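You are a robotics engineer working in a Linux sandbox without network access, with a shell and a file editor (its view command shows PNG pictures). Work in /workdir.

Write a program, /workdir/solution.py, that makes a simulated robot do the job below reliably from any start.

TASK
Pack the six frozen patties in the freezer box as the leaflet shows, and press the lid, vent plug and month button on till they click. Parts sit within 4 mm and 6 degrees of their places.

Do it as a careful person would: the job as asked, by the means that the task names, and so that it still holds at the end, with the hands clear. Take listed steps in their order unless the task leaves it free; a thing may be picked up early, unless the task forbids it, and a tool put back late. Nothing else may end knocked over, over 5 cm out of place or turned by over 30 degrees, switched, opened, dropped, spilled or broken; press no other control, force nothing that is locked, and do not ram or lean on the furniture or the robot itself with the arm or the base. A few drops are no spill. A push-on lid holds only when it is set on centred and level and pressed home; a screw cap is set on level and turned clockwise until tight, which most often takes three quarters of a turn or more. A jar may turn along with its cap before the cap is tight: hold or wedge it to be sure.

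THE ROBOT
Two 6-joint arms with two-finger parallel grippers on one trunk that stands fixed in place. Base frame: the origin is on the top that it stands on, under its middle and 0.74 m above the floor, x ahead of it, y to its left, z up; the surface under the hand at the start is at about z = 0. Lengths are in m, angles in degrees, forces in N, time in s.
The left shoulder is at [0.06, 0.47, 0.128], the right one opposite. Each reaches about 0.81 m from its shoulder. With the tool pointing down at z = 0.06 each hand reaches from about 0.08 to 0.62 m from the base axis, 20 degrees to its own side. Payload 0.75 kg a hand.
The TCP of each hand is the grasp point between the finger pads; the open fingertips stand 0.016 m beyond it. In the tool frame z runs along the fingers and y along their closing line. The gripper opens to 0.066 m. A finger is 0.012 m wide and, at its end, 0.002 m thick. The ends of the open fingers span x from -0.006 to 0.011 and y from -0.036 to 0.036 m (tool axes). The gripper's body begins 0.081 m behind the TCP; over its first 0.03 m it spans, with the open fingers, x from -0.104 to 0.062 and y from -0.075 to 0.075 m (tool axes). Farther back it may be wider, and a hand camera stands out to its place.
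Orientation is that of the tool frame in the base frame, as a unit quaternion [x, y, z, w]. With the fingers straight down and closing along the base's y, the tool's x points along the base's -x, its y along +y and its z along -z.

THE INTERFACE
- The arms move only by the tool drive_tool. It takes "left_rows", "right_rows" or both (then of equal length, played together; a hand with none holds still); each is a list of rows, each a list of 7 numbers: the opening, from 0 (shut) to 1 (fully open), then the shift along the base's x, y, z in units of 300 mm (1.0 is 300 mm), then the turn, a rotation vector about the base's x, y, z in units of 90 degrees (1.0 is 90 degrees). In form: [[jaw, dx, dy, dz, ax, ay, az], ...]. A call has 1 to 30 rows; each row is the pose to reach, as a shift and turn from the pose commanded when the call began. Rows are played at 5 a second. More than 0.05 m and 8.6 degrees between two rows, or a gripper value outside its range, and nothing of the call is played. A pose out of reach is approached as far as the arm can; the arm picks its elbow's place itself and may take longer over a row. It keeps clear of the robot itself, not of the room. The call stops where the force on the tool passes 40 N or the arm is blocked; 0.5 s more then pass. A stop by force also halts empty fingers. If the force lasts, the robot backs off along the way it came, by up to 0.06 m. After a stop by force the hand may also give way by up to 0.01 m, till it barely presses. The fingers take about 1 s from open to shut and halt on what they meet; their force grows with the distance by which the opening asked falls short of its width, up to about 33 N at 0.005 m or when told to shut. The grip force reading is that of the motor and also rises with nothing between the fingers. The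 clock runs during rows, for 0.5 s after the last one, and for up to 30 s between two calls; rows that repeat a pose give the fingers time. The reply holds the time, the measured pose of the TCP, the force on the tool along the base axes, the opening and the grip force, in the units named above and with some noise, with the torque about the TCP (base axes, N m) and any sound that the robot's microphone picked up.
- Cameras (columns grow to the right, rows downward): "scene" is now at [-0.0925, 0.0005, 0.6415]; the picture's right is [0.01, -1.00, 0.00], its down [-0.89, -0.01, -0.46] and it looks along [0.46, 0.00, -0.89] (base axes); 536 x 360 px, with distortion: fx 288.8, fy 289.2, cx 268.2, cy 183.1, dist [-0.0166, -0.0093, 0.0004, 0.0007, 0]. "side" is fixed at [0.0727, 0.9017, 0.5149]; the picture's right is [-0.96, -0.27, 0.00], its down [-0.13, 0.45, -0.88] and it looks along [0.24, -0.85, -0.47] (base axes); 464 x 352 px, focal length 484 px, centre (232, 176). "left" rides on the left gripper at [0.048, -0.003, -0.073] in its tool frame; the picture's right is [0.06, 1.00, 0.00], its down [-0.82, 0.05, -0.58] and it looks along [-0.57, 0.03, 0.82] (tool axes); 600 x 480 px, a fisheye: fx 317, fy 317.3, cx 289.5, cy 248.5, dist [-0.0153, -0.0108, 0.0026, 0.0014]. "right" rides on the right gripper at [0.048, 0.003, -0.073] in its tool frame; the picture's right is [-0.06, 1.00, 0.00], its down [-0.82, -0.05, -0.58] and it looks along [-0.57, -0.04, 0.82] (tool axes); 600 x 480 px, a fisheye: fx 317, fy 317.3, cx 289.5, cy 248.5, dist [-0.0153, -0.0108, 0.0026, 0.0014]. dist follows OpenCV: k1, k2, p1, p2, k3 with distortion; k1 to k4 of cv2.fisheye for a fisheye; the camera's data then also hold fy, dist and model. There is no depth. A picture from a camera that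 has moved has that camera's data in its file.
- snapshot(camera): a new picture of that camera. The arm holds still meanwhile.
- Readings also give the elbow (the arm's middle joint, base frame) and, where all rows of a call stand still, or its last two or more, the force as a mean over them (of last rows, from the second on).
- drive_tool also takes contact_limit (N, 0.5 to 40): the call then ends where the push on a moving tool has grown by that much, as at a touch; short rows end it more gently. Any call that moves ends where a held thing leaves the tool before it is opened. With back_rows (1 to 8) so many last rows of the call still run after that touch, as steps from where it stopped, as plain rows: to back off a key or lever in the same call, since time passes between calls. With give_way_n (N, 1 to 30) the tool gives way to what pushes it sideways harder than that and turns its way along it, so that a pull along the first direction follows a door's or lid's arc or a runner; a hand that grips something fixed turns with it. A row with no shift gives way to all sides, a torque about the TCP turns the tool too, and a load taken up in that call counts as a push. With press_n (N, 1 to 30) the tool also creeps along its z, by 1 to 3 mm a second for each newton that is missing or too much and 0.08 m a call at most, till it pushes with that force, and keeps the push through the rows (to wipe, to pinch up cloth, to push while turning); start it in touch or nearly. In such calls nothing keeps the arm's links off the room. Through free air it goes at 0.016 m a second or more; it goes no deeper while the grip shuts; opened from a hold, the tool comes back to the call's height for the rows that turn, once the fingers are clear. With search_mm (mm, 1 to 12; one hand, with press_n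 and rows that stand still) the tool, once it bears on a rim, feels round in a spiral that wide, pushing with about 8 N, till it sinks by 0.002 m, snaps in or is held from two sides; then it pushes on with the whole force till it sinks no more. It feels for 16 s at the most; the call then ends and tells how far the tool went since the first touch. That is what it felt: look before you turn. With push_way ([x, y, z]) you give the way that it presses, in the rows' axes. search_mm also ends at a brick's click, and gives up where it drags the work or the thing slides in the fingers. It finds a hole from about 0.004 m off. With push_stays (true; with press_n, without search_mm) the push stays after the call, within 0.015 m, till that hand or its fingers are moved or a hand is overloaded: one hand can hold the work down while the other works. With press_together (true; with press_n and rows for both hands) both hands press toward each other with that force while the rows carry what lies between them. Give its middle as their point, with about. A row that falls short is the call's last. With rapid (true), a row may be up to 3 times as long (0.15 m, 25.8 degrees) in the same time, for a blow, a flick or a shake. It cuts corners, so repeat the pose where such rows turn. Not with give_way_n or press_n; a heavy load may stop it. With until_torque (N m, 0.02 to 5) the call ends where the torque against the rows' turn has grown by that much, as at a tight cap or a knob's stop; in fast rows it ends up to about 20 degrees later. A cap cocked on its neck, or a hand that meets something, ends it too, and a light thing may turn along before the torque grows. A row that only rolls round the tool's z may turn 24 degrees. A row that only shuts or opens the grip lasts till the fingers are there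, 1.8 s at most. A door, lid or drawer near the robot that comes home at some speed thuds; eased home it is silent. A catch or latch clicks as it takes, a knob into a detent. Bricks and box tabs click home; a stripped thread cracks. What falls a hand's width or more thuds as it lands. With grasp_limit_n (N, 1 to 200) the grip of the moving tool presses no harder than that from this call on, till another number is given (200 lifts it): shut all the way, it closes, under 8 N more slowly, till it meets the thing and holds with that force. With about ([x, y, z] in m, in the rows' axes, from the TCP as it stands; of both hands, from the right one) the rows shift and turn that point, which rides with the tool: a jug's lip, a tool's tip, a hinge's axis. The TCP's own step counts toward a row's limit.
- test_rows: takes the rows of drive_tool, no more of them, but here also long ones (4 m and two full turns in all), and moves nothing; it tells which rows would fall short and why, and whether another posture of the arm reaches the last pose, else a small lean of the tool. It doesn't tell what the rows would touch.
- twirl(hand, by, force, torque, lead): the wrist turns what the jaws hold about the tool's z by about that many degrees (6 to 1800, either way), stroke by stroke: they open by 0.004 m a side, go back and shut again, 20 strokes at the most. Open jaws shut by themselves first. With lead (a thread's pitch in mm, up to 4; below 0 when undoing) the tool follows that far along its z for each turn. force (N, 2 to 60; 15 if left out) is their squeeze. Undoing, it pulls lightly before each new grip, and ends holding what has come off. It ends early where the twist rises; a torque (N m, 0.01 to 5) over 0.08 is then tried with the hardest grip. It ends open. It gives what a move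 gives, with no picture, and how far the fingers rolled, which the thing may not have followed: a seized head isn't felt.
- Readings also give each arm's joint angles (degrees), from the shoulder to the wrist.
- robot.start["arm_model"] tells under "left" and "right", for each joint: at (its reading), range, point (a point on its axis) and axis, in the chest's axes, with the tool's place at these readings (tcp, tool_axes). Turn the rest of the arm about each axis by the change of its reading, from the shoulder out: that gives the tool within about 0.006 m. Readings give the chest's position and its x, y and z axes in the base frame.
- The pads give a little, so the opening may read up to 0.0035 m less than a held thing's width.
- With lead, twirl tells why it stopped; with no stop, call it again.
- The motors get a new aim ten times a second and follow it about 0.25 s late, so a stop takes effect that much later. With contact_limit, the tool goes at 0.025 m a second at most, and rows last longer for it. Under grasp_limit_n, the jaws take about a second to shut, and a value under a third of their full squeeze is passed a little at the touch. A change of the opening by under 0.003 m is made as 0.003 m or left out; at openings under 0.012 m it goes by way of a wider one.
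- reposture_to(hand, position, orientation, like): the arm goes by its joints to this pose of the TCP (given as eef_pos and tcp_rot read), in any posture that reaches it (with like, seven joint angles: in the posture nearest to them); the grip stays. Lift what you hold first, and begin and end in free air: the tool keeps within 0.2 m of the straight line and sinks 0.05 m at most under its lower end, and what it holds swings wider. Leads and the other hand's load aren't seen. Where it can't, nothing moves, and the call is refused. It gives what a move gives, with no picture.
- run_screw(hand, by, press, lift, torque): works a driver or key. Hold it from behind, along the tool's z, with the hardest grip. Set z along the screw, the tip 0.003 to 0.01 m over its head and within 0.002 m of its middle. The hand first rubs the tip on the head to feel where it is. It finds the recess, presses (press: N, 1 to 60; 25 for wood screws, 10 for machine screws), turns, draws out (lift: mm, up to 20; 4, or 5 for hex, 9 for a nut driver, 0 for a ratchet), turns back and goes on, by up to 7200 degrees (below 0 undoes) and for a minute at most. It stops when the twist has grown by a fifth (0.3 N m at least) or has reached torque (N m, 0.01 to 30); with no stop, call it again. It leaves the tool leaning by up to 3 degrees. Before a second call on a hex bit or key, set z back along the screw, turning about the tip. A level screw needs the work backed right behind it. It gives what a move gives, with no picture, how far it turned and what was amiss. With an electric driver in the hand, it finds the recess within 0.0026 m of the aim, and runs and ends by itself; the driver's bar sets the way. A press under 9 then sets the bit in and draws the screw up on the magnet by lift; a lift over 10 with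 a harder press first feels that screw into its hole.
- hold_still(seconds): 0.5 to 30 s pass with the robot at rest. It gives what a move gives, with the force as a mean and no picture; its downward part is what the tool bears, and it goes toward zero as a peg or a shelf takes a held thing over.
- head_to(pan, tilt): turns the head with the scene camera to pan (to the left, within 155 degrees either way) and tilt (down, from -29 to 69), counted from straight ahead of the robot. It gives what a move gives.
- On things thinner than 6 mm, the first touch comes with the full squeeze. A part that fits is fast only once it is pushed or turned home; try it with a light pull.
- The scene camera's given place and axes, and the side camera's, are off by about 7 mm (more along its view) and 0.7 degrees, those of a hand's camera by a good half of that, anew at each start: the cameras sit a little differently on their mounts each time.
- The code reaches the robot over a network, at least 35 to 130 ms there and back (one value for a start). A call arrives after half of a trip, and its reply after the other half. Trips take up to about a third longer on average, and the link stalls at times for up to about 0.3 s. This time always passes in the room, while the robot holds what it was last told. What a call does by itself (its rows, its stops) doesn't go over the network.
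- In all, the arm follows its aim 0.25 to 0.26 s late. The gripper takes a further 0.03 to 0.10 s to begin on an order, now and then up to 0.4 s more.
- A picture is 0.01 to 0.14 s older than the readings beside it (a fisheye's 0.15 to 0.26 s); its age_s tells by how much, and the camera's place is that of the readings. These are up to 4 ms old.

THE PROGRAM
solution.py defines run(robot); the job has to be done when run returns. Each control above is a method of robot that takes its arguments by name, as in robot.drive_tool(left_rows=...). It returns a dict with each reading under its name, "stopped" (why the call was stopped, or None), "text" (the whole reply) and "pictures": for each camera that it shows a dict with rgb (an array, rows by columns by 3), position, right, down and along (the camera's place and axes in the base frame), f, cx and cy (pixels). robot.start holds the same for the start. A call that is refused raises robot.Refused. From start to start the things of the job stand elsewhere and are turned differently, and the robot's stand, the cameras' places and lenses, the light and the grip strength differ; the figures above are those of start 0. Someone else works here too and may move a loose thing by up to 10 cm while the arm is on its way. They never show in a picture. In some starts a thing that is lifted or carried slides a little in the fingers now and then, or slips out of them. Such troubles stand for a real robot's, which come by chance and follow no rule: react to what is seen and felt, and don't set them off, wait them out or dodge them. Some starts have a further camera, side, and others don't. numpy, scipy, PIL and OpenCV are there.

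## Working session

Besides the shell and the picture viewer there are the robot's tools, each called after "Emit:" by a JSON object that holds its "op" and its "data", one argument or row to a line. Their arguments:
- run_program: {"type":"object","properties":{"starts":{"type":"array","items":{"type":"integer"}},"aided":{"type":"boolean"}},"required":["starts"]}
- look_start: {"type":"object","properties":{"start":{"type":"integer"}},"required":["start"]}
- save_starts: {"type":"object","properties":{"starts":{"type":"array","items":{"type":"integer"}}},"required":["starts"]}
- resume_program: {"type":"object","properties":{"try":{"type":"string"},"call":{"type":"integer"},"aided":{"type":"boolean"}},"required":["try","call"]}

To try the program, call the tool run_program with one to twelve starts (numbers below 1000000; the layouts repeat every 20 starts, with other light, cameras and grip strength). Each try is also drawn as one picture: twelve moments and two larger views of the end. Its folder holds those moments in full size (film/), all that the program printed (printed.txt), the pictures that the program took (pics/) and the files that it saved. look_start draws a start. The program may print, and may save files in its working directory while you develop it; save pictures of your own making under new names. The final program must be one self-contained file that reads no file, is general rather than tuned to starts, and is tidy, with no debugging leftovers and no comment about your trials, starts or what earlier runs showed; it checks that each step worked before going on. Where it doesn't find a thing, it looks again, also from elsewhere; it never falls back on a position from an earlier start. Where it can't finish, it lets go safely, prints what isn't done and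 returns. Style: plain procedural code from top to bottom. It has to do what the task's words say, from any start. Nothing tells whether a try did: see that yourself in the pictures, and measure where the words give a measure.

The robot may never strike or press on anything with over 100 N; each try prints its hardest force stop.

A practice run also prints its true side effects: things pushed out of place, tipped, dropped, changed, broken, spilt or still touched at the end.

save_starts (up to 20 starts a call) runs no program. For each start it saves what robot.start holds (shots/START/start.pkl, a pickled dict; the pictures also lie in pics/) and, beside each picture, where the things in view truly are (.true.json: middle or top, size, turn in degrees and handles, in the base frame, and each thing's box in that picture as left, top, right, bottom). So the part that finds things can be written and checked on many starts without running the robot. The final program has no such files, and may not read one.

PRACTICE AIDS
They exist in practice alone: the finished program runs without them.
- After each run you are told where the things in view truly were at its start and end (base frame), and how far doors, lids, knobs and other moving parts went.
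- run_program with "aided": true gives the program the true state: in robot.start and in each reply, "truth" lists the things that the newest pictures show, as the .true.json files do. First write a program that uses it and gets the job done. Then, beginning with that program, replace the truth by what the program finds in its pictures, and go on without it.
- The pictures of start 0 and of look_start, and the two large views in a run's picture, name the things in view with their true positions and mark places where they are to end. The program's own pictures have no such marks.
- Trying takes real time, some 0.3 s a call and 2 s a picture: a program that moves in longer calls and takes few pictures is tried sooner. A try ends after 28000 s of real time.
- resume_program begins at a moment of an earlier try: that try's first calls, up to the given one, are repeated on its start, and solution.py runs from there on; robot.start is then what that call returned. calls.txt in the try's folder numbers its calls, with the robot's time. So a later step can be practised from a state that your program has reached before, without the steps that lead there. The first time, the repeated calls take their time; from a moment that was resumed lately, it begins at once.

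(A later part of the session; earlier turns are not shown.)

```bash
cd /workdir && cat src/d_arm.py src/e_look.py
```

```text
# ---------------------------------------------------------------- the arms
# An arm's state is what its readings get wrong (six joint offsets, a twist of the tool and a height),
# followed by x, y, z and yaw of the thing that its camera looked at last.

JOINTS = [0, 1, 3, 4, 5, 6]
PLAY = np.radians([0.16, 0.82, 0.37, 0.11, 0.14, 0.15])  # how far friction lets each joint trail its command
STICKING = np.radians(0.2)  # and how much farther before a joint at rest breaks loose
STATE_SPREAD = np.r_[np.radians([1.2, 0.9, 0.9, 2.8, 1.8, 1.2]), [0.002] * 3, np.radians([0.7, 0.7, 1.5]), 0.002,
                     np.ones(4)]
FULL_OPENING = 0.066
PAD_X = 0.0028  # the middle of the fingertips along the tool's x
ARM_LENGTH, HAND_LENGTH = 0.604, 0.2  # from the shoulder to the wrist, and from there to the TCP
FOOT_RADIUS = 0.125  # the robot lets the TCP come no nearer to an arm's first axis
TRAVEL_HEIGHT = 0.14
WRIST_RANGE = 165.0
FRICTION_FORCE, GRIP_FORCE, HOME_FORCE, PRESS_FORCE = 5.5, 15.0, 23.0, 34.0
GRIP_WIDTH = {"box": 0.0026, "rack": 0.0073, "lid": 0.0155, "patty": 0.0525, "plug": 0.0228, "button": 0.0347}
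ROW_UNITS = np.array([0.3] * 3 + [np.pi / 2] * 3)
BODY = lattice(np.linspace(-0.104, 0.062, 7), np.linspace(-0.075, 0.075, 7), [-0.081]).reshape(-1, 3)


class Trouble(Exception):
    """A step did not work."""


def new_arm(start, name):
    model = start["arm_model"][name]
    chest = from_axes(start["chest axes"], start["chest position"])
    axes = np.array(model["axis"])[JOINTS] @ chest[:3, :3].T
    arm = {"name": name, "axes": axes / norm(axes, axis=1)[:, None], "points": mapped(chest, model["point"])[JOINTS],
           "zero": np.radians(model["at"])[JOINTS], "range": np.radians(model["range"])[JOINTS],
           "zero pose": chest @ from_axes(model["tool_axes"], model["tcp"]),
           "state": np.zeros(17), "cov": np.diag(STATE_SPREAD ** 2), "linked": None,
           "play": np.zeros(6), "jaw": FULL_OPENING, "held": None, "foot radius": FOOT_RADIUS}
    take_readings(arm, start)
    arm["mount"] = arm["stated mount"] = inv(chain(arm, arm["joints"])[0]) @ camera_pose(start["pictures"][name])
    return arm


def chain(arm, joints):
    """The tool's pose as it is read at these joint angles, and how it moves with each of them."""
    pose, axes, points = np.eye(4), [], []
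    for axis, point, angle in zip(arm["axes"], arm["points"], joints - arm["zero"]):
        axes.append(pose[:3, :3] @ axis)
        points.append(mapped(pose, point))
        turn = twist(np.r_[0, 0, 0, axis * angle])
        turn[:3, 3] = point - turn[:3, :3] @ point
        pose = pose @ turn
    pose = pose @ arm["zero pose"]
    return pose, np.c_[np.cross(axes, pose[:3, 3] - np.array(points)), axes].T


def solve_chain(arm, pose, joints):
    for _ in range(20):
        reached, rate = chain(arm, joints)
        miss = gap(pose, reached)
        if norm(miss) < 2e-5:
            return joints
        joints = joints + np.clip(np.linalg.solve(rate.T @ rate + 1e-6 * np.eye(6), rate.T @ miss), -0.3, 0.3)
    raise Trouble("a place is out of the %s arm's reach" % arm["name"])


def tool_pose(arm, state=None):
    """Where the tool truly is, as far as the arm's errors are known."""
    state = arm["state"] if state is None else state
    return frame(z=state[12]) @ chain(arm, arm["joints"] + state[:6])[0] @ twist(state[6:12])


def joints_for(arm, pose, joints):
    state = arm["state"]
    return solve_chain(arm, frame(z=-state[12]) @ pose @ inv(twist(state[6:12])), joints + state[:6]) - state[:6]


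def take_readings(arm, reply):
    """Joint angles that agree best with both the angles and the pose that were read, each of them rounded."""
    name = arm["name"]
    pose = twist(np.r_[reply[name + "_eef_pos"], Rotation.from_quat(reply[name + "_tcp_rot"]).as_rotvec()])
    joints = np.radians(reply[name + "_joint angles"])[JOINTS]
    reached, rate = chain(arm, joints)
    weighted = rate.T * ([100.0] * 3 + [0.7] * 3)
    arm["joints"] = joints + np.linalg.solve(weighted @ rate + np.eye(6), weighted @ gap(pose, reached))
    arm["opening"] = reply[name + "_opening"]
    arm["force"] = np.array(reply.get(name + "_mean force", reply[name + "_ft_force"]))


def unrolled(arm, pose):
    """A pose as bearing and distance from the shoulder, height, turn of the wrist and lean of the tool."""
    dx, dy = pose[:2, 3] - arm["points"][0, :2]
    bearing, yaw = np.degrees(np.arctan2(dy, dx)), yaw_of(pose)
    lean = untwist(inv(frame(yaw=yaw) @ FINGERS_DOWN) @ pose)[3:]
    return np.r_[bearing, np.hypot(dx, dy), pose[2, 3], wrapped(yaw - bearing), lean]


def rolled(arm, parts):
    upright = frame(*arm["points"][0, :2], 0, parts[0]) @ frame(parts[1], 0, parts[2], parts[3]) @ FINGERS_DOWN
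    return upright @ twist(np.r_[0, 0, 0, parts[4:]])


def spare_reach(arm, pose):
    """How much farther from the shoulder the arm could hold the tool."""
    return ARM_LENGTH - norm(mapped(pose, [0, 0, -HAND_LENGTH]) - arm["points"][1])


def within_reach(arm, pose):
    """The pose, drawn in where the arm is too short and pushed out where the fingers would come too near its foot."""
    parts = unrolled(arm, pose)
    parts[1] += min(spare_reach(arm, pose) - 0.008, 0)
    if parts[1] < 0.15 and parts[2] < 0.11:
        as_read = chain(arm, joints_for(arm, pose, arm["joints"]))[0]
        parts[1] += max(arm["foot radius"] - unrolled(arm, as_read)[1], 0)
    return rolled(arm, parts)


def led(play, step):
    """How far the command must lead each joint after this step of the joints."""
    bound = np.maximum(PLAY, np.minimum(abs(play), PLAY + STICKING) - abs(step))
    return np.clip(play + 8 * step, -bound, bound)


def let_go(arm):
    """Notes that the held thing has left the fingers, and where."""
    arm["held"]["pose"] = levelled(tool_pose(arm) @ arm["grip"])
    arm["held"] = arm["linked"] = None


def send(rig, arm, commands, still=1, **options):
    """Plays a list of joint commands as rows, and keeps track of how far the command leads the joints."""
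    commands = [arm["joints"] + arm["play"]] + commands
    commands += commands[-1:] * still
    poses = [chain(arm, command)[0] for command in commands]
    rows = [[arm["jaw"] / FULL_OPENING] + (gap(pose, poses[0]) / ROW_UNITS).tolist() for pose in poses[1:]]
    reply = rig["robot"].drive_tool(**{arm["name"] + "_rows": rows}, **options)
    take_readings(arm, reply)
    arm["play"] = commands[-1] - arm["joints"]
    rig["clicks"] += any("snap" in line or "click" in line for line in reply["text"].split("\n") if "heard" in line)
    if "would meet the robot's body" in reply["text"]:
        arm["foot radius"] += 0.0015
    if reply["stopped"]:
        arm["play"] = np.zeros(6)
    thing = arm["held"]
    if thing and (arm["opening"] < arm["held width"] / 2 or "left the tool" in (reply["stopped"] or "")):
        let_go(arm)
        raise Trouble("the %s slipped out of the fingers" % thing["kind"])
    if reply["stopped"]:
        raise Trouble("the %s arm was %s" % (arm["name"], reply["stopped"]))


def drive(rig, arm, path):
    """Plays a list of tool poses, leading each joint by what its friction holds back."""
    began = joints = arm["joints"]
    play, commands = arm["play"], []
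    for pose in path:
        goal = joints_for(arm, pose, joints)
        joints, play = goal, led(play, goal - joints)
        commands.append(joints + play)
    send(rig, arm, commands)
    sliding = (abs(arm["joints"] - began) > 0.002) & (abs(play) >= PLAY)
    arm["play"] = np.where(sliding, play, np.clip(arm["play"], -PLAY - STICKING, PLAY + STICKING))


def between(arm, start, goal, share):
    """A pose on the way from start to goal: nearly a straight line, but never close past the shoulder."""
    a, b = unrolled(arm, start), unrolled(arm, goal)
    parts, swing = a + (b - a) * share, np.radians(b[0] - a[0])
    parts[1] = max(parts[1] * np.cos(swing / 2) / np.cos(swing * (share - 0.5)), min(a[1], b[1], 0.28))
    return rolled(arm, parts)


def move(rig, arm, goal, step=0.035):
    """Eases the tool to the goal, by at most about step in a row."""
    here, goal = tool_pose(arm), within_reach(arm, goal)
    start, end = unrolled(arm, here), unrolled(arm, goal)
    way = end - start
    length = norm([np.radians(way[0]) * max(start[1], end[1]), way[1], way[2]])
    turn = max(norm([way[0] + way[3], *np.degrees(way[4:])]), abs(way[3]) / 2)
    count = int(1.5 * max(length / step, turn / 7.0)) + 4
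    if count > 27:
        move(rig, arm, between(arm, here, goal, 0.5), step)
        return move(rig, arm, goal, step)
    shares = np.arange(1, count + 1) / count
    drive(rig, arm, [within_reach(arm, between(arm, here, goal, share)) for share in shares ** 2 * (3 - 2 * shares)])


def settle(rig, arm, goal, within=0.0006):
    """Moves to the goal and corrects until the tool is there sideways."""
    goal = within_reach(arm, goal)
    for _ in range(7):
        move(rig, arm, goal, 0.015)
        miss = gap(goal, tool_pose(arm))
        if max(norm(miss[:2]), abs(miss[2]) / 4, norm(miss[3:]) * 0.08) < within:
            break


def lower(rig, arm, goal, step):
    """Straight down to the goal in short steps; gives the height that is left where something is in the way."""
    left, stalls, deeper = tool_pose(arm)[2, 3] - goal[2, 3], 0, 0
    for _ in range(25):
        if left < 0.0015 or stalls > 1:
            break
        force, aim = arm["force"][2], left - left / np.ceil(left / step)
        move(rig, arm, shifted(goal, (aim - deeper) * UP), 0.01)
        before, left = left, tool_pose(arm)[2, 3] - goal[2, 3]
        # A step that falls short without force has met only the joints' friction, and the next one aims deeper.
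        short, bearing = left > (before + aim) / 2, arm["force"][2] > FRICTION_FORCE
        deeper = min(deeper + 0.001, 0.003) if short and not bearing else 0
        stalls += (short and bearing) + 2 * (left > aim + 0.002 and arm["force"][2] > max(force, 0) + 8)
    return left


def rise(rig, arm, height, step=0.035):
    """Straight up; the first stretch is made in short moves, each of which keeps the tool on its line."""
    start = tool_pose(arm)
    for z in start[2, 3] + np.array([0.008, 0.025]):
        if z < height - 0.01:
            move(rig, arm, at_height(start, z), 0.01)
    if start[2, 3] < height - 0.005:
        move(rig, arm, at_height(start, height), step)


def bear_down(rig, arm, spot, deeper):
    """Pushes a little harder and keeps the tip over the spot; loads only shoulder and elbow, so the wrist stays put."""
    rate = chain(arm, arm["joints"])[1]
    load = rate[2] * [0, 1, 1, 0, 0, 0]
    drift = gap(at_height(spot, tool_pose(arm)[2, 3]), tool_pose(arm))
    more = 0.5 * np.linalg.solve(rate, drift) - deeper * load / (load @ load)
    send(rig, arm, [arm["joints"] + arm["play"] + share * more for share in (0.5, 1.0)], still=2)


def clicked(rig, thing):
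    return rig["clicks"] > thing["clicks before"]


def press(rig, arm, thing, spot, depth):
    """Pushes down at the spot, no farther than depth, until the thing clicks, and then on till it sits flat."""
    for _ in range(50):
        enough = HOME_FORCE if clicked(rig, thing) else PRESS_FORCE
        if arm["force"][2] > enough or tool_pose(arm)[2, 3] < spot[2, 3] - depth:
            break
        bear_down(rig, arm, spot, 0.002)
    thing["home"] = clicked(rig, thing)
    move(rig, arm, at_height(spot, tool_pose(arm)[2, 3]), 0.01)


def drag(rig, arm, shift):
    """Bears lightly on what lies under the fingertips and draws it along by the level shift."""
    spot = tool_pose(arm)
    for _ in range(4):
        bear_down(rig, arm, spot, 0.002)
        if arm["force"][2] > FRICTION_FORCE:
            break
    spot = shifted(spot, shift)
    for _ in range(14):
        if gap(spot, tool_pose(arm))[:2] @ shift[:2] < 0.001 * norm(shift[:2]):
            break
        bear_down(rig, arm, spot, 0.0)
    move(rig, arm, tool_pose(arm), 0.01)


def set_jaw(rig, arm, opening):
    arm["jaw"] = opening
    send(rig, arm, [], still=3, grasp_limit_n=GRIP_FORCE)


def room(rig, arm, pose):
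    """The least distance from the gripper's body to the head's post, the arm's own foot and the leaning leaflet."""
    points = mapped(pose, BODY)
    post = norm(points[:, :2], axis=1) - 0.035
    foot = norm(points[:, :2] - arm["points"][0, :2], axis=1) - 0.055
    leaflet = np.maximum(rig["leaflet"][0] + 0.3 * points[:, 2] - points[:, 0],
                         abs(points[:, 1] - rig["leaflet"][1]) - LEAFLET_HALF_WIDTH)
    return min(post.min(), foot.min(), leaflet.min())


def travel(rig, arm, goal, height=TRAVEL_HEIGHT):
    """Up to the height, over to the goal and down to it. Where room is short, the wrist turns out in the open."""
    rise(rig, arm, height)
    here, over = tool_pose(arm), at_height(goal, max(height, goal[2, 3]))
    rooms = [room(rig, arm, between(arm, here, over, share)) for share in np.linspace(0, 1, 25)]
    if min(rooms) < min(rooms[0], rooms[-1], 0.025) - 0.003:
        for end in (here, over):
            open_place = np.array([-35 * np.sign(arm["points"][0, 1]), 0.3, over[2, 3], unrolled(arm, end)[3], 0, 0, 0])
            move(rig, arm, rolled(arm, open_place))
    move(rig, arm, over)
    if goal[2, 3] < height:
        move(rig, arm, goal)


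def park(rig, arm, outward=0.0):
    """Takes the hand aside, out of the head's view and the other hand's way."""
    goal = rolled(arm, np.array([outward * np.sign(arm["points"][0, 1]), 0.23, 0.21, 0, 0, 0, 0]))
    if norm(gap(goal, tool_pose(arm))[:3]) > 0.03:
        travel(rig, arm, goal)
# ---------------------------------------------------------------- looking with a hand's camera

LOOK_NOISE = np.diag(np.r_[[0.0003] * 3, np.radians([0.15] * 3)] ** 2)
STATE_DRIFT = np.diag(np.r_[np.radians([0.05] * 6), np.zeros(11)] ** 2)
GRIP_SPREAD = np.r_[0.003, 0.0007, 0.003, np.radians([1.0, 4.0, 1.5])]
ROUND_GRIP_SPREAD = np.r_[0.003, 0.0005, 0.002, np.radians([0.3, 1.5, 0.3])]


def take_picture(rig, arm):
    return rig["robot"].snapshot(camera=arm["name"])["pictures"][arm["name"]]


def best_fit(fits, favour=0.0):
    """The fit that found the largest share of its edges; the first one is favoured by so much."""
    return max(filter(None, fits), key=lambda fit: fit["share"] + favour * (fit is fits[0]), default=None)


def fit_fingers(pic, stated, opening):
    """Finds the black fingers in their own camera's picture."""
    model = finger_model(opening)
    edges = model["edges"][::3]
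    normal = edge_geometry(pic, stated, edges)[1]
    shifts = lattice(np.arange(-14, 15), np.arange(-12, 13), np.arange(-20, 21, 2)).reshape(-1, 1, 3) / 1000
    uv = project(pic, mapped(stated, edges[:, :3] + shifts))
    light = np.log(smooth(pic, 2.0).mean(2) + 10)
    score = np.clip(sample(light, uv + 4 * normal) - sample(light, uv - 4 * normal), 0, 1).mean(1)
    pose = stated @ frame(*shifts[score.argmax(), 0])
    return fit_edges(pic, pose, model, [], pose, np.diag([0.004 ** 2] * 3 + [0.001 ** 2] * 3))


def calibrate_camera(rig, arm):
    """Measures where the camera sits on the gripper, against one background after another."""
    best = None
    side = np.sign(arm["points"][0, 1])
    for x, y, yaw in ((0.2, 0.14, -70), (0.22, 0.12, -120), (0.25, 0.15, -30), (0.2, 0.25, -100)):
        travel(rig, arm, frame(x, side * y, 0.17, side * yaw) @ FINGERS_DOWN)
        best = best_fit([best, fit_fingers(take_picture(rig, arm), inv(arm["stated mount"]), arm["opening"])])
        if best and best["share"] > 0.9:
            break
    if best is None or best["share"] < 0.5:
        raise Trouble("the %s camera does not show its fingers" % arm["name"])
    arm["mount"] = inv(best["pose"])


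def covers_for(arm, others=()):
    """What may stand between this hand's camera and a thing: the gripper, its load and the other things."""
    tool = inv(arm["mount"])
    covers = [(tool, gripper_solids(arm["opening"]))]
    if arm["held"]:
        covers.append((tool @ arm["grip"], COVERS[arm["held"]["kind"]]))
    return covers + [(tool @ inv(tool_pose(arm)) @ other["pose"], COVERS[other["kind"]]) for other in others]


def pose_in(state):
    return frame(*state[13:16], np.degrees(state[16]))


def in_camera(arm, state):
    return inv(tool_pose(arm, state) @ arm["mount"]) @ pose_in(state)


def refine(arm, pic, model, covers, state, cov):
    """Fits the model, and corrects the thing's place and the arm's errors together."""
    expected = in_camera(arm, state)
    rate = np.array([untwist(inv(expected) @ in_camera(arm, state + step)) for step in 1e-4 * np.eye(17)]).T / 1e-4
    spread = rate @ cov @ rate.T + LOOK_NOISE
    fit = fit_edges(pic, expected, model, covers, expected, spread)
    if fit:
        gain = cov @ rate.T @ inv(spread)
        fit["state"] = state + gain @ untwist(inv(expected) @ fit["pose"])
        fit["cov"] = cov - gain @ (spread - inv(inv(spread) + fit["info"])) @ gain.T
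    return fit


def fit_level(arm, pic, thing, covers, span, turn, doubt=0.0):
    """The best fit of the thing as it stands level at its usual height, within span and turn of its last place.

    With doubt, that share of the first uncertainty about the arm's errors is taken up again.
    """
    model, spread = model_of(thing), 0.01 if span else 0.002
    flips = (0, 180) if thing["kind"] == "lid" and span > 0.02 else (0,)
    # As long as the wrist's errors are unknown, the search begins from several guesses at them.
    bends = np.radians([0, -2.5, 2.5, -5, 5]) if arm["cov"][3, 3] > np.radians(1.5) ** 2 else [0.0]
    fits = []
    for flip, pitch, roll in product(flips, bends, bends[:3]):
        state, cov = arm["state"].copy(), arm["cov"] + doubt * np.diag(STATE_SPREAD ** 2)
        state[3:5] += pitch, 1.3 * roll
        camera = tool_pose(arm, state) @ arm["mount"]
        found = camera @ search_edges(pic, inv(camera) @ thing["pose"] @ frame(yaw=flip), model, covers, span, turn)
        state[13:] = *found[:2, 3], thing["rests at"], np.radians(yaw_of(found))
        cov[13:], cov[:, 13:] = 0, 0
        cov[13:, 13:] = np.diag([spread, spread, thing["height spread"], 5 * spread]) ** 2
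        fits.append(refine(arm, pic, model, covers, state, cov))
    if arm["linked"] is thing:
        fits.append(refine(arm, pic, model, covers, arm["state"], arm["cov"]))
    return best_fit(fits[::-1], 0.04 * (arm["linked"] is thing))


def fit_askew(arm, pic, thing, covers, span, turn):
    """The best fit of the thing as it leans or lies on something else; the arm's errors count as known."""
    model, back = MODELS[thing["kind"]], inv(tool_pose(arm) @ arm["mount"])
    lean = np.radians(15 if thing["kind"] in RADIUS else 5)
    flips = (0, 180) if thing["kind"] == "lid" else (0,)
    guesses = [back @ thing["pose"]]
    for height, flip in product((0.002, 0.011, 0.02), flips):
        level = at_height(levelled(thing["pose"]), thing["rests at"] + height) @ frame(yaw=flip)
        found = search_edges(pic, back @ level, model, covers, span, turn)
        guesses += [found @ twist([0, 0, 0, a * lean, b * lean, 0]) for a, b in ((1, 0), (-1, 0), (0, 1), (0, -1))]
    cov = np.diag([0.004, 0.004, 0.004, lean, lean, 0.1]) ** 2
    return best_fit([fit_edges(pic, guess, model, covers, guess, cov) for guess in guesses])


def least_share(arm, thing):
    """The share of its edges that a thing must show to count as found."""
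    if thing["kind"] in PEG_X and "holder" in thing:
        return 0.4  # plug and button lie on spots of their own colour
    if arm["held"] and arm["held"]["kind"] == "lid":
        return 0.3  # past the lid, the box shows as one faint line
    return LEAST_SHARE[thing["kind"]]


def locate(arm, pic, thing, span, others=()):
    """Looks for the thing within span of its last place, and updates that place if it is there."""
    kind, least = thing["kind"], least_share(arm, thing)
    search = (arm, pic, thing, covers_for(arm, others), span, 0 if kind in RADIUS else min(10, 400 * span))
    fit = fit_level(*search)
    # Where a thing that surely stands level fits poorly, the arm's errors may have been misjudged.
    if thing["sits"] and not arm["held"] and not (fit and fit["share"] > 0.85):
        fit = best_fit([fit, fit_level(*search, doubt=0.5)], 0.06)
    share = fit["share"] if fit else 0
    if share < least + 0.17 and not thing["sits"] and kind not in PEG_X:
        askew = fit_askew(*search)
        if askew and askew["share"] > max(share, least, 0.6) + 0.12:
            thing["pose"], arm["linked"] = tool_pose(arm) @ arm["mount"] @ askew["pose"], None
            return askew
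    if share < least:
        return None
    arm["state"], arm["cov"], arm["linked"] = fit["state"], fit["cov"] + STATE_DRIFT, thing
    thing["pose"] = pose_in(fit["state"])
    return fit


def judge_lie(arm, pic, thing, span):
    """Finds out whether plug or button stands upright, lies on its side or shows its dark hole."""
    covers = covers_for(arm)
    flat = best_fit([fit_level(arm, pic, dict(thing, lie=lie), covers, span, 0) for lie in (UPRIGHT, UPSIDE_DOWN)])
    guesses = [dict(thing, lie=ON_SIDE, pose=thing["pose"] @ frame(yaw=yaw)) for yaw in range(0, 360, 30)]
    fit = best_fit([flat] + [fit_level(arm, pic, guess, covers, span, 10) for guess in guesses], 0.1)
    if not fit or fit["share"] < (least_share(arm, thing) if fit is flat else 0.6):
        return
    if fit is flat:
        rings = [circle_edge(0, 0, radius, HEIGHT[thing["kind"]], UP, TOP)[:, :3] for radius in (0.002, 0.008)]
        middle, face = np.median(sample(smooth(pic), project(pic, mapped(fit["pose"], rings)))[..., 0], axis=1)
        thing["lie"] = UPSIDE_DOWN if middle < 0.75 * face else UPRIGHT
    else:
        # From above its two ends look much alike, so an earlier idea of which is the top is kept.
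        pose = pose_in(fit["state"])
        flip = 180 * (thing["lie"] == ON_SIDE and abs(wrapped(yaw_of(pose) - yaw_of(thing["pose"]))) > 90)
        thing["lie"], thing["pose"], arm["linked"] = ON_SIDE, pose @ frame(yaw=flip), None


def look_at(rig, arm, thing, span, others=()):
    """Locates the thing from where the hand is, else from a little higher and farther back; gives the picture.

    With no span, the look only refines a place that has just been seen, as far as the thing shows.
    """
    for step in (None, frame(x=0.015, z=-0.015)):
        if step is not None:
            move(rig, arm, tool_pose(arm) @ step)
        pic = take_picture(rig, arm)
        if arm["held"]:
            measure_grip(arm, pic)
        if thing["kind"] in PEG_X and span > 0.02:
            judge_lie(arm, pic, thing, span)
        if locate(arm, pic, thing, span, others) or not span:
            return pic
    raise Trouble("the %s is not where it was" % thing["kind"])


def measure_grip(arm, pic):
    """Updates how the held thing sits in the fingers; if it has slid or swung, it is sought farther off."""
    kind, tool = arm["held"]["kind"], inv(arm["mount"])
    covers = [(tool, gripper_solids(arm["opening"]))]
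    back = inv(arm["grip"])
    lever = np.cross(back[:3, 3], back[:3, :3], axisb=0, axisc=0)
    to_thing = np.block([[back[:3, :3], lever], [np.zeros((3, 3)), back[:3, :3]]])
    cov = to_thing @ np.diag((ROUND_GRIP_SPREAD if kind in RADIUS else GRIP_SPREAD) ** 2) @ to_thing.T
    pinch = frame(x=PAD_X, z=0.01)
    slides = [pinch @ twist([x, 0, z, 0, np.radians(pitch), 0]) @ inv(pinch)
              for x in (0, -0.006, 0.006) for z in (0, 0.005) for pitch in (0, -9, 9)]
    fits = []
    for slide in slides:
        expected = tool @ slide @ arm["grip"]
        fits.append(fit_edges(pic, expected, MODELS[kind], covers, expected, cov))
        if fits[0] and fits[0]["share"] > LEAST_SHARE[kind] + 0.1:
            break
    fit = best_fit(fits, 0.05)
    # A rack stands out poorly against the one below it.
    if not fit or fit["share"] < LEAST_SHARE[kind] - 0.07 * (kind == "rack"):
        raise Trouble("the %s does not sit right in the fingers" % kind)
    arm["grip"] = arm["mount"] @ fit["pose"]
```

```bash
cd /workdir && sed -n 1,330p src/f_job.py
```

```text
# ---------------------------------------------------------------- the survey

ORDER = ["rack", "patty", "patty"] * 3 + ["lid", "plug", "button"]
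PUSH_FITS = ("lid", "plug", "button")
SIGHT_HEIGHT = {"lid": 0.016, "rack": 0.008, "patty": 0.012, "plug": 0.009, "button": 0.009}
# the TCP's height over the thing's origin, where that origin lies along the tool's x, and the opening before the grip
GRIPS = {"rack": (0.026, -0.008, 0.022), "lid": (0.02, -0.008, 0.036), "patty": (0.0262, PAD_X, FULL_OPENING),
         "plug": (0.0205, PAD_X, 0.038), "button": (0.0205, PAD_X, 0.05)}


def loose_thing(kind, place):
    """A part that lies on the table or on a tray."""
    height = 0.002 + LID_DEPTH * (kind == "lid")
    return {"kind": kind, "pose": at_height(place, height), "lie": UPRIGHT, "sits": False,
            "rests at": height, "height spread": 0.002}


def hand_over(pose, yaw, height, x=PAD_X):
    """The tool pointing down at this height over the pose, whose origin then lies at the tool's x."""
    return frame(*pose[:2, 3], pose[2, 3] + height, yaw) @ FINGERS_DOWN @ frame(x=-x)


def leaned(pose, lean):
    """The tool leaned by some degrees about the line through its fingertips, whose lower corners keep their height."""
    tips = frame(x=PAD_X, z=0.016)
    return shifted(pose @ tips @ twist([0, 0, 0, 0, np.radians(lean), 0]) @ inv(tips), 0.00008 * abs(lean) * UP)


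def nearest_arm(rig, pose):
    return min(rig["arms"], key=lambda arm: norm(pose[:2, 3] - arm["points"][0, :2]))


def make_way(rig, arm):
    for other in rig["arms"]:
        if other is not arm:
            park(rig, other)


def ease(rig, arm, pose):
    """How well the arm can hold the tool like this: by reach and room round the hand, then by an unturned wrist."""
    _, distance, _, wrist, _, lean, _ = unrolled(arm, pose)
    sine, cosine = np.sin(np.radians(wrist)), np.cos(np.radians(wrist))
    # The robot keeps its gripper's body off the arm's foot; that body is narrowest on the camera's side.
    off_foot = distance - 0.147 - 0.047 * min(1.3 * abs(sine), 1) + 0.046 * lean * cosine
    return (min(room(rig, arm, pose), 0.03) + min(spare_reach(arm, pose) - 0.02, 0) + 10 * min(off_foot, 0)
            - 0.01 * abs(wrist) / 180 - (abs(wrist) > WRIST_RANGE))


def packed(rig, kind):
    return [thing for thing in rig["packed"] if thing["kind"] == kind]


def loose(rig, kind):
    return [thing for thing in rig["loose"] if thing["kind"] == kind]


def failures_at(rig, place):
    """The tool's poses at which something has gone wrong over this place."""
    return [pose for pose in rig["failures"] if apart(pose, place) < 0.03]


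def outer_part(rig):
    """What shows of the box from above: the lid once it is on."""
    return (packed(rig, "lid") or [rig["box"]])[0]


def carry_along(rig, thing):
    """The box and all in it follow one of its parts that has been located anew."""
    rig["box"]["pose"] = thing["pose"] @ inv(thing["seat"])
    for part in rig["packed"]:
        part["pose"] = rig["box"]["pose"] @ part["seat"]


def look_at_box(rig, arm):
    """Locates the box from above, with the fingers across its long axis, as they bring racks and lid."""
    outer = outer_part(rig)
    make_way(rig, arm)
    arm["jaw"] = FULL_OPENING
    view = max((hand_over(outer["pose"], yaw_of(outer["pose"]) + turn, 0.075) for turn in (90, -90)),
               key=lambda pose: ease(rig, arm, pose))
    travel(rig, arm, view)
    look_at(rig, arm, outer, 0.045, packed(rig, "plug"))
    carry_along(rig, outer)
    rig["last arm"] = arm


def survey(rig, wanted):
    """Finds the box and the loose parts with the head's camera, turning it about till the wanted kind shows."""
    box, outer, box_found = rig["box"], outer_part(rig), False
    for pan, outward in ((4, 0), (22, 30), (-18, -20)):
        for arm in rig["arms"]:
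            park(rig, arm, outward)
        rig["robot"].head_to(pan=pan, tilt=60)
        pic = rig["robot"].snapshot(camera="scene")["pictures"]["scene"]
        rig["leaflet"] = sight_leaflet(pic)
        reach = np.min([norm(GRID[..., :2] - arm["points"][0, :2], axis=-1) for arm in rig["arms"]], axis=0)
        allowed = GRID[..., 0] < rig["leaflet"][0]
        allowed |= abs(GRID[..., 1] - rig["leaflet"][1]) > LEAFLET_HALF_WIDTH + 0.03
        allowed &= (reach > 0.08) & (reach < 0.66) & (GRID[..., 0] > -0.07)
        near = abs(GRID[..., 1]) < 0.35 if box["pose"] is None else outside("box", box["pose"], GRID) < 0.07
        if outer is box:
            places = sight_box(pic, allowed & near, bool(rig["packed"]))
        else:
            places = sightings(pic, "lid", outer["rests at"], near)
        for place in places:
            known = outer["pose"]
            turn = 0 if known is None or abs(wrapped(yaw_of(place) - yaw_of(known))) < 90 else 180
            outer["pose"] = place @ frame(yaw=turn)
            try:
                look_at_box(rig, nearest_arm(rig, place))
                break
            except Trouble:
                outer["pose"] = known
        else:
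            continue
        # The hand has seen the box more exactly; the head's picture is shifted to agree with it.
        error = (outer["pose"] - place)[:3, 3] * [1, 1, 0]
        pic["position"] = np.array(pic["position"]) + error
        rig["leaflet"] = rig["leaflet"] + error[:2]
        back = inv(box["pose"])
        behind_box = blocked(block(0, 0, LID_X, LID_Y, -BOX_HEIGHT, 0.01, 0.004), mapped(back, pic["position"]),
                             mapped(back, GRID.reshape(-1, 3))).reshape(allowed.shape)
        rig["bare"] = (likeness(tints_at(pic, 0.006), "wood") > 0.4) | behind_box
        rig["loose"] = []
        for kind, height in SIGHT_HEIGHT.items():
            places = sightings(pic, kind, height, allowed & ~behind_box)
            places.sort(key=lambda pose: len(failures_at(rig, pose)) // 2)
            for pose in places[:ORDER.count(kind) - len(packed(rig, kind))]:
                rig["loose"].append(loose_thing(kind, pose))
                allowed &= outside(kind, pose, GRID) > 0
        if wanted is None or loose(rig, wanted):
            return
        box_found = True
    if not box_found or wanted not in RADIUS:
        raise Trouble("the %s is nowhere to be seen" % (wanted if box_found else "box"))
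    # The box may hide a small thing from the head; a hand is sent to look behind it.
    places = [shifted(box["pose"], [BOX_X + 0.04, y, 0]) for y in (-0.04, 0.04)]
    rig["loose"].append(loose_thing(wanted, min(places, key=lambda pose: len(failures_at(rig, pose)))))


# ---------------------------------------------------------------- bringing the box within reach of both hands


def box_ease(arms, pose, off_post=0.115):
    """How much reach and room the hands have to spare over the two ends of a box that stands like this."""
    ends = [hand_over(pose @ frame(x=x), yaw_of(pose) + 90, 0.06) for x in PEG_X.values()]
    return min(min(spare_reach(arm, end), norm(end[:2, 3]) - off_post) for arm in arms for end in ends)


def taken_points(rig, half_width):
    """The points on the table's middle stretch where something lies."""
    taken = ~rig["bare"]
    for thing in rig["loose"]:
        taken |= outside(thing["kind"], thing["pose"], GRID) < 0.012
    taken = GRID[cv2.morphologyEx(taken.astype(np.uint8), cv2.MORPH_OPEN, np.ones((3, 3))) > 0]
    return taken[(abs(taken[:, 0] - 0.22) < 0.2) & (abs(taken[:, 1]) < half_width)]


def box_spot(rig):
    """A bare spot on the table where both hands reach the box well."""
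    taken = taken_points(rig, 0.2)
    spots = [frame(x, y, BOX_HEIGHT) for x in np.arange(0.19, 0.26, 0.01) for y in np.arange(-0.07, 0.071, 0.005)]
    margins = [(box_ease(rig["arms"], spot), np.min(outside("box", spot, taken), initial=0.04)) for spot in spots]
    return spots[np.argmax([min(pair) + 0.1 * sum(pair) for pair in margins])]


def box_holds(rig):
    """The ways to take the box, as tool poses in its frame: by the middle of a wall, or by the lid's handle."""
    if packed(rig, "lid"):
        return [hand_over(frame(z=LID_PLATE), yaw, GRIPS["lid"][0]) for yaw in (90, -90)]
    x, y = BOX_X - BOX_WALL / 2, BOX_Y - BOX_WALL / 2
    walls = [(frame(y=y), 0), (frame(y=-y), 0), (frame(x=x), 90), (frame(x=-x), 90)]
    return [hand_over(wall, yaw + flip, -0.002) for wall, yaw in walls for flip in (0, 180)]


def bring_box(rig, arms):
    """Sets the box down in the middle, its long axis pointing ahead, unless it stands well enough for these arms."""
    box, outer = rig["box"], outer_part(rig)
    goal = box_spot(rig) @ frame(yaw=180 * (abs(wrapped(yaw_of(box["pose"]))) > 90))
    turn = wrapped(yaw_of(goal) - yaw_of(box["pose"]))
    # Once there is something in the box, it is moved only if it has to be.
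    most_turn, off_post, spare = (35, 0.085, 0.0) if rig["packed"] else (20, 0.115, 0.008)
    if abs(turn) < most_turn and box_ease(arms, box["pose"], off_post) > min(spare, box_ease(arms, goal) - 0.015):
        return

    def merit(choice):
        arm, hold = choice
        ends = [shifted(pose @ hold, 0.04 * UP) for pose in (box["pose"], goal)]
        start, end = (unrolled(arm, pose) for pose in ends)
        long_way_round = abs(end[0] + end[3] - start[0] - start[3] - turn) > 90
        return min(ease(rig, arm, pose) for pose in ends) - 0.1 * abs(hold[0, 3]) - long_way_round

    arm, hold = max(((arm, hold) for arm in rig["arms"] for hold in box_holds(rig)), key=merit)
    make_way(rig, arm)
    arm["jaw"] = 0.02 if outer is box else GRIPS["lid"][2]
    for height, span in ((0.075, 0.03), (0.045, 0.01)):
        travel(rig, arm, shifted(box["pose"] @ hold, height * UP), BOX_HEIGHT + height)
        look_at(rig, arm, outer, span, packed(rig, "plug"))
        carry_along(rig, outer)
    settle(rig, arm, shifted(box["pose"] @ hold, 0.025 * UP), 0.001)
    grasp(rig, arm, outer, box["pose"] @ hold)
    rise(rig, arm, tool_pose(arm)[2, 3] + 0.035, 0.015)
    down = goal @ outer["seat"] @ inv(arm["grip"])
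    move(rig, arm, shifted(down, 0.035 * UP), 0.02)
    if lower(rig, arm, shifted(down, -0.001 * UP), 0.008) > 0.007:
        raise Trouble("something lies under the box")
    release(rig, arm)
    outer["pose"] = at_height(outer["pose"], outer["rests at"])
    look_at_box(rig, arm)


def ready_box(rig, arm, kind):
    """Sees to it that the arm which brings the next part reaches the box and has seen it with its own camera."""
    stale = kind in ("rack", "lid") or arm is not rig["last arm"]
    if rig["packed"] and stale and box_ease([arm], rig["box"]["pose"]) > -0.03:
        look_at_box(rig, arm)
    bring_box(rig, [arm] if rig["packed"] else rig["arms"])
    if arm is not rig["last arm"]:
        look_at_box(rig, arm)


# ---------------------------------------------------------------- picking up

STROKE = (36, -48)  # the tool's lean before and after it tips a cap


def grasp(rig, arm, thing, pose):
    """Goes down round the thing, shuts the fingers and checks by their opening that they hold it."""
    if lower(rig, arm, pose, 0.009) > 0.004:
        raise Trouble("something is in the fingers' way at the %s" % thing["kind"])
    set_jaw(rig, arm, 0.0)
    arm["held width"], width = arm["opening"], GRIP_WIDTH[thing["kind"]]
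    missed = arm["opening"] < 0.01 if thing["lie"] == ON_SIDE else abs(arm["opening"] - width) > 0.0015 + 0.03 * width
    if missed:
        raise Trouble("the fingers missed the %s" % thing["kind"])
    arm["held"], arm["linked"], arm["taken at"] = thing, None, at_height(within_reach(arm, pose), tool_pose(arm)[2, 3])
    arm["grip"] = inv(arm["taken at"]) @ thing["pose"]
    arm["level hold"] = levelled(thing["pose"]) @ inv(arm["grip"])


def release(rig, arm, gap_each_side=0.006):
    let_go(arm)
    set_jaw(rig, arm, min(arm["opening"] + 2 * gap_each_side, FULL_OPENING))
    rise(rig, arm, max(0.105, tool_pose(arm)[2, 3] + 0.03), 0.02)


def unevenness(pic, uv):
    """How much the picture changes in shade and hue at these pixels."""
    steps = ([2, 0], [-2, 0], [0, 2], [0, -2])
    shades = np.log(np.array([sample(smooth(pic, 1.5), uv[None] + step)[0] for step in steps]) + 15)
    slope = np.hypot(shades[0] - shades[1], shades[2] - shades[3]).max(-1)
    hues = shades[0] - shades[0].mean(1, keepdims=True)
    oddness = norm(hues - np.median(hues, 0), axis=1)
    return 0.3 * np.maximum(slope - 0.12, 0).mean() + 0.1 * np.maximum(oddness - 0.1, 0).mean()


def clutter(rig, arm, pic, thing, pose):
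    """How much stands where the open fingers come down and shut: the box, or edges such as a tray's rim."""
    half, sides = GRIPS[thing["kind"]][2] / 2, [[1], [-1]]
    flanks = mapped(pose, lattice([-0.028, 0.028], np.multiply(sides, [half, half + 0.025]), [-0.035]))
    cost = max(0.01 - outside("lid", rig["box"]["pose"], flanks).min(), 0) * 10 * (thing["rests at"] < 0.02)
    if pic is None:
        return cost
    sweep = np.multiply(sides, np.linspace(RADIUS[thing["kind"]], half + 0.009, 10))
    tips = mapped(pose, lattice(np.linspace(-0.01, 0.016, 14), sweep, [0.018]).reshape(-1, 3))
    tips = mapped(inv(tool_pose(arm) @ arm["mount"]), tips)
    tips = tips[~hidden(covers_for(arm, [thing]), tips)]
    return cost + (unevenness(pic, project(pic, tips)) if len(tips) else 0)


def grip_pose(thing, turn, lean):
    height, x, _ = GRIPS[thing["kind"]]
    if thing["lie"] == ON_SIDE:
        height += RADIUS[thing["kind"]] - 0.0105
    return leaned(thing["pose"] @ hand_over(frame(), turn, height, x), lean)


def best_grip(rig, arm, thing, pic=None):
    """The hand's turn against the thing and its lean, which lets it reach round things very near or far."""
    is_round = thing["kind"] in RADIUS

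    def merit(grip):
        pose = grip_pose(thing, *grip)
        failures = sum(abs(wrapped(yaw_of(pose) - yaw_of(other), 180 if is_round else 360)) < 25
                       for other in failures_at(rig, pose))
        askew = abs(np.sin(np.radians(2 * grip[0]))) * (thing["lie"] == ON_SIDE)
        return (ease(rig, arm, pose) - 0.0004 * abs(grip[1]) - 0.02 * failures - 0.03 * askew
                - (clutter(rig, arm, pic, thing, pose) if is_round else 0))

    leans = (0, 12, 25, 36) if unrolled(arm, grip_pose(thing, 0, 0))[1] < 0.3 else (0, -8, -16)
    return max(product(range(0, 360, 10), leans) if is_round else [(90, 0), (270, 0)], key=merit)


def hover(rig, arm, thing):
    """Locates a thing that is to be picked up, from above; gives the picture."""
    arm["jaw"], arm["foot radius"] = FULL_OPENING, FOOT_RADIUS
    travel(rig, arm, at_height(grip_pose(thing, *best_grip(rig, arm, thing)), TRAVEL_HEIGHT))
    return look_at(rig, arm, thing, 0.045)


def take(rig, arm, thing, grip):
    arm["jaw"] = GRIPS[thing["kind"]][2]
    travel(rig, arm, shifted(grip_pose(thing, *grip), 0.04 * UP))
    look_at(rig, arm, thing, 0.012)
    settle(rig, arm, shifted(grip_pose(thing, *grip), 0.02 * UP), 0.001)
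    grasp(rig, arm, thing, grip_pose(thing, *grip))
    rise(rig, arm, tool_pose(arm)[2, 3] + 0.04, 0.02)


def turning_places(rig, arm):
    """A bare spot where the hand can lean far to both sides of its arm, once facing each way."""
    taken, foot = taken_points(rig, 0.4), arm["points"][0]

    def places(spot):
        bearing = np.degrees(np.arctan2(spot[1] - foot[1], spot[0] - foot[0]))
        return [frame(*spot[:2], 0.001, bearing + side) for side in (90, -90)]

    def margin(spot):
        poses = [leaned(hand_over(place, yaw_of(place), 0.02), lean) for place in places(spot) for lean in STROKE]
        return min(np.min(norm(taken - spot, axis=1), initial=0.1) - 0.03, *(room(rig, arm, pose) for pose in poses),
                   *(outside("lid", rig["box"]["pose"], mapped(pose, BODY)).min() for pose in poses))

    spots = lattice(np.arange(0.08, 0.3, 0.015), np.sign(foot[1]) * np.arange(0.14, 0.25, 0.015))
    return places(max(spots.reshape(-1, 3), key=margin))


def turn_over(rig, arm, thing, pic):
    """Tips a tumbled plug or button a quarter turn toward upright, or first carries it to where there is room."""
    places, lie = turning_places(rig, arm), thing["lie"]
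    if lie == UPSIDE_DOWN:
```

```bash
cd /workdir && sed -n 330,600p src/f_job.py; cat dev/mk.py
```

```text
    if lie == UPSIDE_DOWN:
        thing["pose"], arm["linked"] = frame(*thing["pose"][:3, 3], yaw_of(places[0])), None
    place = min(places, key=lambda place: norm(gap(place, thing["pose"])[3:]))
    if apart(place, thing["pose"]) < 0.025 and norm(gap(place, thing["pose"])[3:]) < 0.35:
        take(rig, arm, thing, (0, STROKE[0]))
        goal = place @ tipped(thing["kind"], lie, lie - 1, STROKE[1] - STROKE[0]) @ inv(arm["grip"])
        lie -= 1
    else:
        take(rig, arm, thing, best_grip(rig, arm, thing, pic))
        place = max(places, key=lambda place: ease(rig, arm, place @ inv(arm["grip"])))
        goal = place @ inv(arm["grip"])
    travel(rig, arm, shifted(goal, 0.03 * UP), TRAVEL_HEIGHT if apart(place, thing["pose"]) > 0.025 else 0.06)
    lower(rig, arm, goal, 0.008)
    release(rig, arm)
    thing.pop("holder", None)
    thing.update(loose_thing(thing["kind"], place), lie=lie)


def pick(rig, arm, thing):
    make_way(rig, arm)
    for _ in range(8):
        pic = hover(rig, arm, thing)
        if thing["lie"] == UPRIGHT:
            take(rig, arm, thing, best_grip(rig, arm, thing, pic))
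            measure_grip(arm, take_picture(rig, arm))
            return
        turn_over(rig, arm, thing, pic)
    raise Trouble("the %s does not come upright" % thing["kind"])


# ---------------------------------------------------------------- setting in place

# The hand's turns against a seat: patties are held across the box, racks and lid along it.
SEAT_TURNS = {"patty": (0, 180), "rack": (90, 270), "lid": (90, 270),
              "plug": (90, 270, 0, 180), "button": (90, 270, 0, 180)}
# Racks and lid are looked past, from a little ahead: how far, how high, and how widely the box is sought.
# The lid leaves too little of the box in view for a search.
SEAT_VIEWS = {"rack": ((0.02, 0.045, 0.02), (0.016, 0.018, 0.006)), "lid": ((0.022, 0.04, 0), (0.017, 0.018, 0))}


def next_seat(rig, kind):
    """The part that takes the next thing of this kind, and the thing's place on it."""
    count = len(packed(rig, kind))
    if kind == "rack":
        return rig["box"], frame(z=BOX_FLOOR + count * RACK_HEIGHT - BOX_HEIGHT)
    if kind == "patty":
        # A rack has some play in the box. Its patties, which have play in their rings, make up for half of it.
        rack, ring = packed(rig, "rack")[-1], [RING_X * (-1) ** count, 0, RACK_PLATE]
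        return rack, frame(*(ring + mapped(rack["to seat"], ring))[:2] / 2, RACK_PLATE)
    if kind == "lid":
        return rig["box"], frame(z=LID_PLATE)
    return packed(rig, "lid")[0], frame(x=PEG_X[kind])


def lying_on(rig, holder):
    return [] if holder is rig["box"] else [part for part in rig["packed"] if part["holder"] is holder]


def holding_at(arm, place, turn):
    """The tool's pose that brings the held thing to the place; a round one is held as it was taken."""
    if arm["held"]["kind"] in RADIUS:
        tool = frame(yaw=yaw_of(place) + turn - yaw_of(arm["level hold"])) @ arm["level hold"]
        return shifted(tool, place[:3, 3] - (tool @ arm["grip"])[:3, 3])
    return min((place @ frame(yaw=flip) @ inv(arm["grip"]) for flip in (0, 180)),
               key=lambda tool: abs(wrapped(yaw_of(tool) - yaw_of(place) - turn)))


def set_down(rig, arm, holder, seat):
    """Lines the held thing up over its seat by sight and lowers it there; gives the tool's pose at the seat."""
    kind = arm["held"]["kind"]
    # The height at which the thing just clears the rim or the peg.
    clear = BOX_HEIGHT + {"lid": LID_DEPTH, "plug": 0.014, "button": 0.014}.get(kind, 0)
    above = at_height(holder["pose"] @ seat, clear)
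    turn = max(SEAT_TURNS[kind], key=lambda turn: ease(rig, arm, holding_at(arm, above, turn)))

    def over(z):
        return holding_at(arm, at_height(holder["pose"] @ seat, z), turn)

    for _ in range(3):
        for ahead, height, span in SEAT_VIEWS.get(kind, ((0, 0.035, 0.02), (0, 0.015, 0.006))):
            view = over(clear + height) @ frame(x=-ahead)
            travel(rig, arm, view, view[2, 3])
            look_at(rig, arm, holder, span, lying_on(rig, holder))
        settle(rig, arm, over(clear + 0.008), 0.001)
        measure_grip(arm, take_picture(rig, arm))
        settle(rig, arm, over(clear + 0.003))
        goal = over((holder["pose"] @ seat)[2, 3] + (0.002 if kind in PUSH_FITS else -0.001))
        # Deeper down, the box is too narrow for the fingers to open round a patty; it sinks the last bit by itself.
        goal = at_height(goal, max(goal[2, 3], 0.041)) if kind == "patty" else goal
        # Plug and button may come to rest on their pegs; they are pressed home afterwards.
        if kind in PEG_X and lower(rig, arm, goal, 0.005) < 0.012:
            return goal
        if lower(rig, arm, over(clear - 0.006), 0.005) < 0.003 and lower(rig, arm, goal, 0.011) < 0.004:
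            return goal
        rise(rig, arm, over(clear + 0.02)[2, 3], 0.015)
    raise Trouble("the %s does not go down to its seat" % kind)


def deliver(rig, arm, thing):
    """Takes a part to its seat. Once out of the fingers there, even by a slip, it counts as packed but unchecked."""
    kind = thing["kind"]
    holder, seat = next_seat(rig, kind)
    pick(rig, arm, thing)
    thing.update({"clicks before": rig["clicks"], "home": False})
    try:
        spot = set_down(rig, arm, holder, seat)
        if kind == "lid":
            press(rig, arm, thing, spot, 0.01)
        release(rig, arm, 0.0018 if kind == "patty" else 0.006)
    finally:
        place = holder["pose"] @ seat
        if not arm["held"] and apart(thing["pose"], place) < 0.04:
            flip = 180 * (abs(wrapped(yaw_of(thing["pose"]) - yaw_of(place))) > 90)
            thing.update({"holder": holder, "seat": holder["seat"] @ seat @ frame(yaw=flip),
                          "rests at": place[2, 3], "height spread": 0.001 if kind in PEG_X else 0.003})
            rig["packed"].append(thing)


# ---------------------------------------------------------------- making sure that a part sits right


def check_seat(rig, arm, thing):
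    """Looks at the part packed last and its holder together; gives the part's place on the holder."""
    kind, holder = thing["kind"], thing["holder"]
    beside = [part for part in lying_on(rig, holder) if part is not thing]
    arm["jaw"] = FULL_OPENING
    for turn, span in ((0, 0.012), (0, 0.04), (90, 0.04)):
        yaws = [yaw_of(tool_pose(arm)) + side * turn for side in (1, -1)]
        views = [at_height(hand_over(rig["box"]["pose"] @ thing["seat"], yaw, 0), TRAVEL_HEIGHT) for yaw in yaws]
        travel(rig, arm, max(views, key=lambda view: ease(rig, arm, view)))
        pic = take_picture(rig, arm) if kind == "lid" else look_at(rig, arm, holder, 0.012, lying_on(rig, holder))
        carry_along(rig, holder)
        place = thing["pose"]
        if locate(arm, pic, thing, span, beside):
            return place
    rig["packed"].pop()
    raise Trouble("the %s is not at its seat" % kind)


def touch(rig, arm, kind, place):
    """Brings the shut fingertips down till they all but touch the middle of a part that lies at this place."""
    top = hand_over(place, yaw_of(tool_pose(arm)), HEIGHT.get(kind, LID_HANDLE) + 0.019)
    set_jaw(rig, arm, 0.0)
    settle(rig, arm, shifted(top, 0.008 * UP))
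    lower(rig, arm, top, 0.004)
    return top


def secure(rig, arm, thing):
    """Shifts a patty into its ring, presses a push fit home, or lifts a part and seats it anew, until it sits right."""
    kind, presses = thing["kind"], 0
    for attempt in range(5):
        if thing["home"]:
            break
        place = check_seat(rig, arm, thing)
        off, thing["to seat"] = gap(thing["pose"], place), inv(thing["pose"]) @ place
        centred = norm(off[:2]) < {"patty": 0.0022 + 0.0004 * attempt, "rack": 0.004, "lid": 0.004}.get(kind, 0.0055)
        if kind not in PUSH_FITS and centred and abs(off[2]) < 0.005 and tilt_of(thing["pose"]) < 5:
            break
        if kind == "patty":
            touch(rig, arm, kind, thing["pose"] if off[2] > 0.004 else at_height(thing["pose"], place[2, 3]))
            drag(rig, arm, -off[:3])
        elif kind in PUSH_FITS and (clicked(rig, thing) or centred and presses < 2):
            presses += 1
            press(rig, arm, thing, touch(rig, arm, kind, place), 0.011)
        else:
            presses = 0
            deliver(rig, arm, rig["packed"].pop())
        rise(rig, arm, TRAVEL_HEIGHT, 0.02)
    else:
        raise Trouble("the %s does not sit right" % kind)
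    thing.update({"sits": True, "height spread": 0.001, "pose": rig["box"]["pose"] @ thing["seat"]})


# ---------------------------------------------------------------- the job


def put_back(rig, arm):
    """Sets a held thing down where it was taken, and leaves the hand open and high."""
    if arm["held"]:
        height = 0.11 if arm["held"] is outer_part(rig) else TRAVEL_HEIGHT
        travel(rig, arm, shifted(arm["taken at"], 0.03 * UP), height)
        lower(rig, arm, arm["taken at"], 0.008)
        release(rig, arm)
    if arm["jaw"] == 0:
        set_jaw(rig, arm, min(arm["opening"] + 0.004, FULL_OPENING))
    rise(rig, arm, TRAVEL_HEIGHT, 0.02)


def pack_next(rig, kind):
    """Packs one part of this kind, or goes on with the one that has not been checked yet."""
    unchecked = not all(part["sits"] for part in rig["packed"])
    if not loose(rig, kind):
        for arm in rig["arms"]:
            put_back(rig, arm)
        for arm in rig["arms"]:
            if arm["mount"] is arm["stated mount"]:
                make_way(rig, arm)
                calibrate_camera(rig, arm)
        survey(rig, None if unchecked else kind)
    if not unchecked:
        thing = max(loose(rig, kind), key=lambda thing: (thing["pose"][1, 3] > rig["leaflet"][1], -thing["pose"][0, 3]))
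        arm = nearest_arm(rig, thing["pose"])
        ready_box(rig, arm, kind)
        rig["loose"] = [other for other in rig["loose"] if other is not thing]
        deliver(rig, arm, thing)
    secure(rig, rig["last arm"], rig["packed"][-1])


def insist(rig, step, *arguments):
    """Tries a step until it works, each time with a new look at the table; tells whether it did."""
    for _ in range(6):
        try:
            step(rig, *arguments)
            return True
        except (Trouble, rig["robot"].Refused, np.linalg.LinAlgError) as trouble:
            print("Trouble:", trouble)
            rig["loose"] = []
            rig["failures"] += [tool_pose(arm) for arm in rig["arms"] if tool_pose(arm)[2, 3] < 0.18]
    return False


def stand_clear(rig):
    for arm in rig["arms"]:
        put_back(rig, arm)
        park(rig, arm)


def run(robot):
    box = {"kind": "box", "pose": None, "seat": frame(), "lie": UPRIGHT, "sits": True,
           "rests at": BOX_HEIGHT, "height spread": 0.0005}
    rig = {"robot": robot, "arms": [new_arm(robot.start, name) for name in ("right", "left")], "last arm": None,
           "box": box, "leaflet": np.array([1.0, 0.0]), "loose": [], "packed": [], "failures": [], "clicks": 0}
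    done = 0
    while done < len(ORDER) and insist(rig, pack_next, ORDER[done]):
        done += 1
    if not insist(rig, stand_clear):
        print("Not done: the hands are not clear.")
    if done < len(ORDER):
        print("Not done: %s." % ", ".join(ORDER[done:]))
    else:
        print("The box is packed; lid, vent plug and month button have clicked home.")
# mk.py [final | tweak files...]: builds /workdir/solution.py
import glob,sys
def source(dev,last='f'):
    s='\n\n\n'.join(open(f).read().strip('\n') for f in sorted(glob.glob('/workdir/src/[a-%s]_*.py'%last)))+'\n'
    if dev:
        for old,new in (('"info": info[best]}','"info": info[best], "count": len(edges), "edges": edges, "found": found[best]}'),
                        ('    arm["grip"] = arm["mount"] @ fit["pose"]\n','    arm["grip"] = arm["mount"] @ fit["pose"]\n    return fit\n')):
            assert s.count(old)==1; s=s.replace(old,new)
    return s
if __name__=='__main__':
    if sys.argv[1:]==['final']: s=source(False)
    else: s='\n\n'.join([source(True)]+[open(f).read() for f in ['/workdir/dev/hooks.py']+sys.argv[1:]])
    compile(s,'solution.py','exec'); open('/workdir/solution.py','w').write(s)
```

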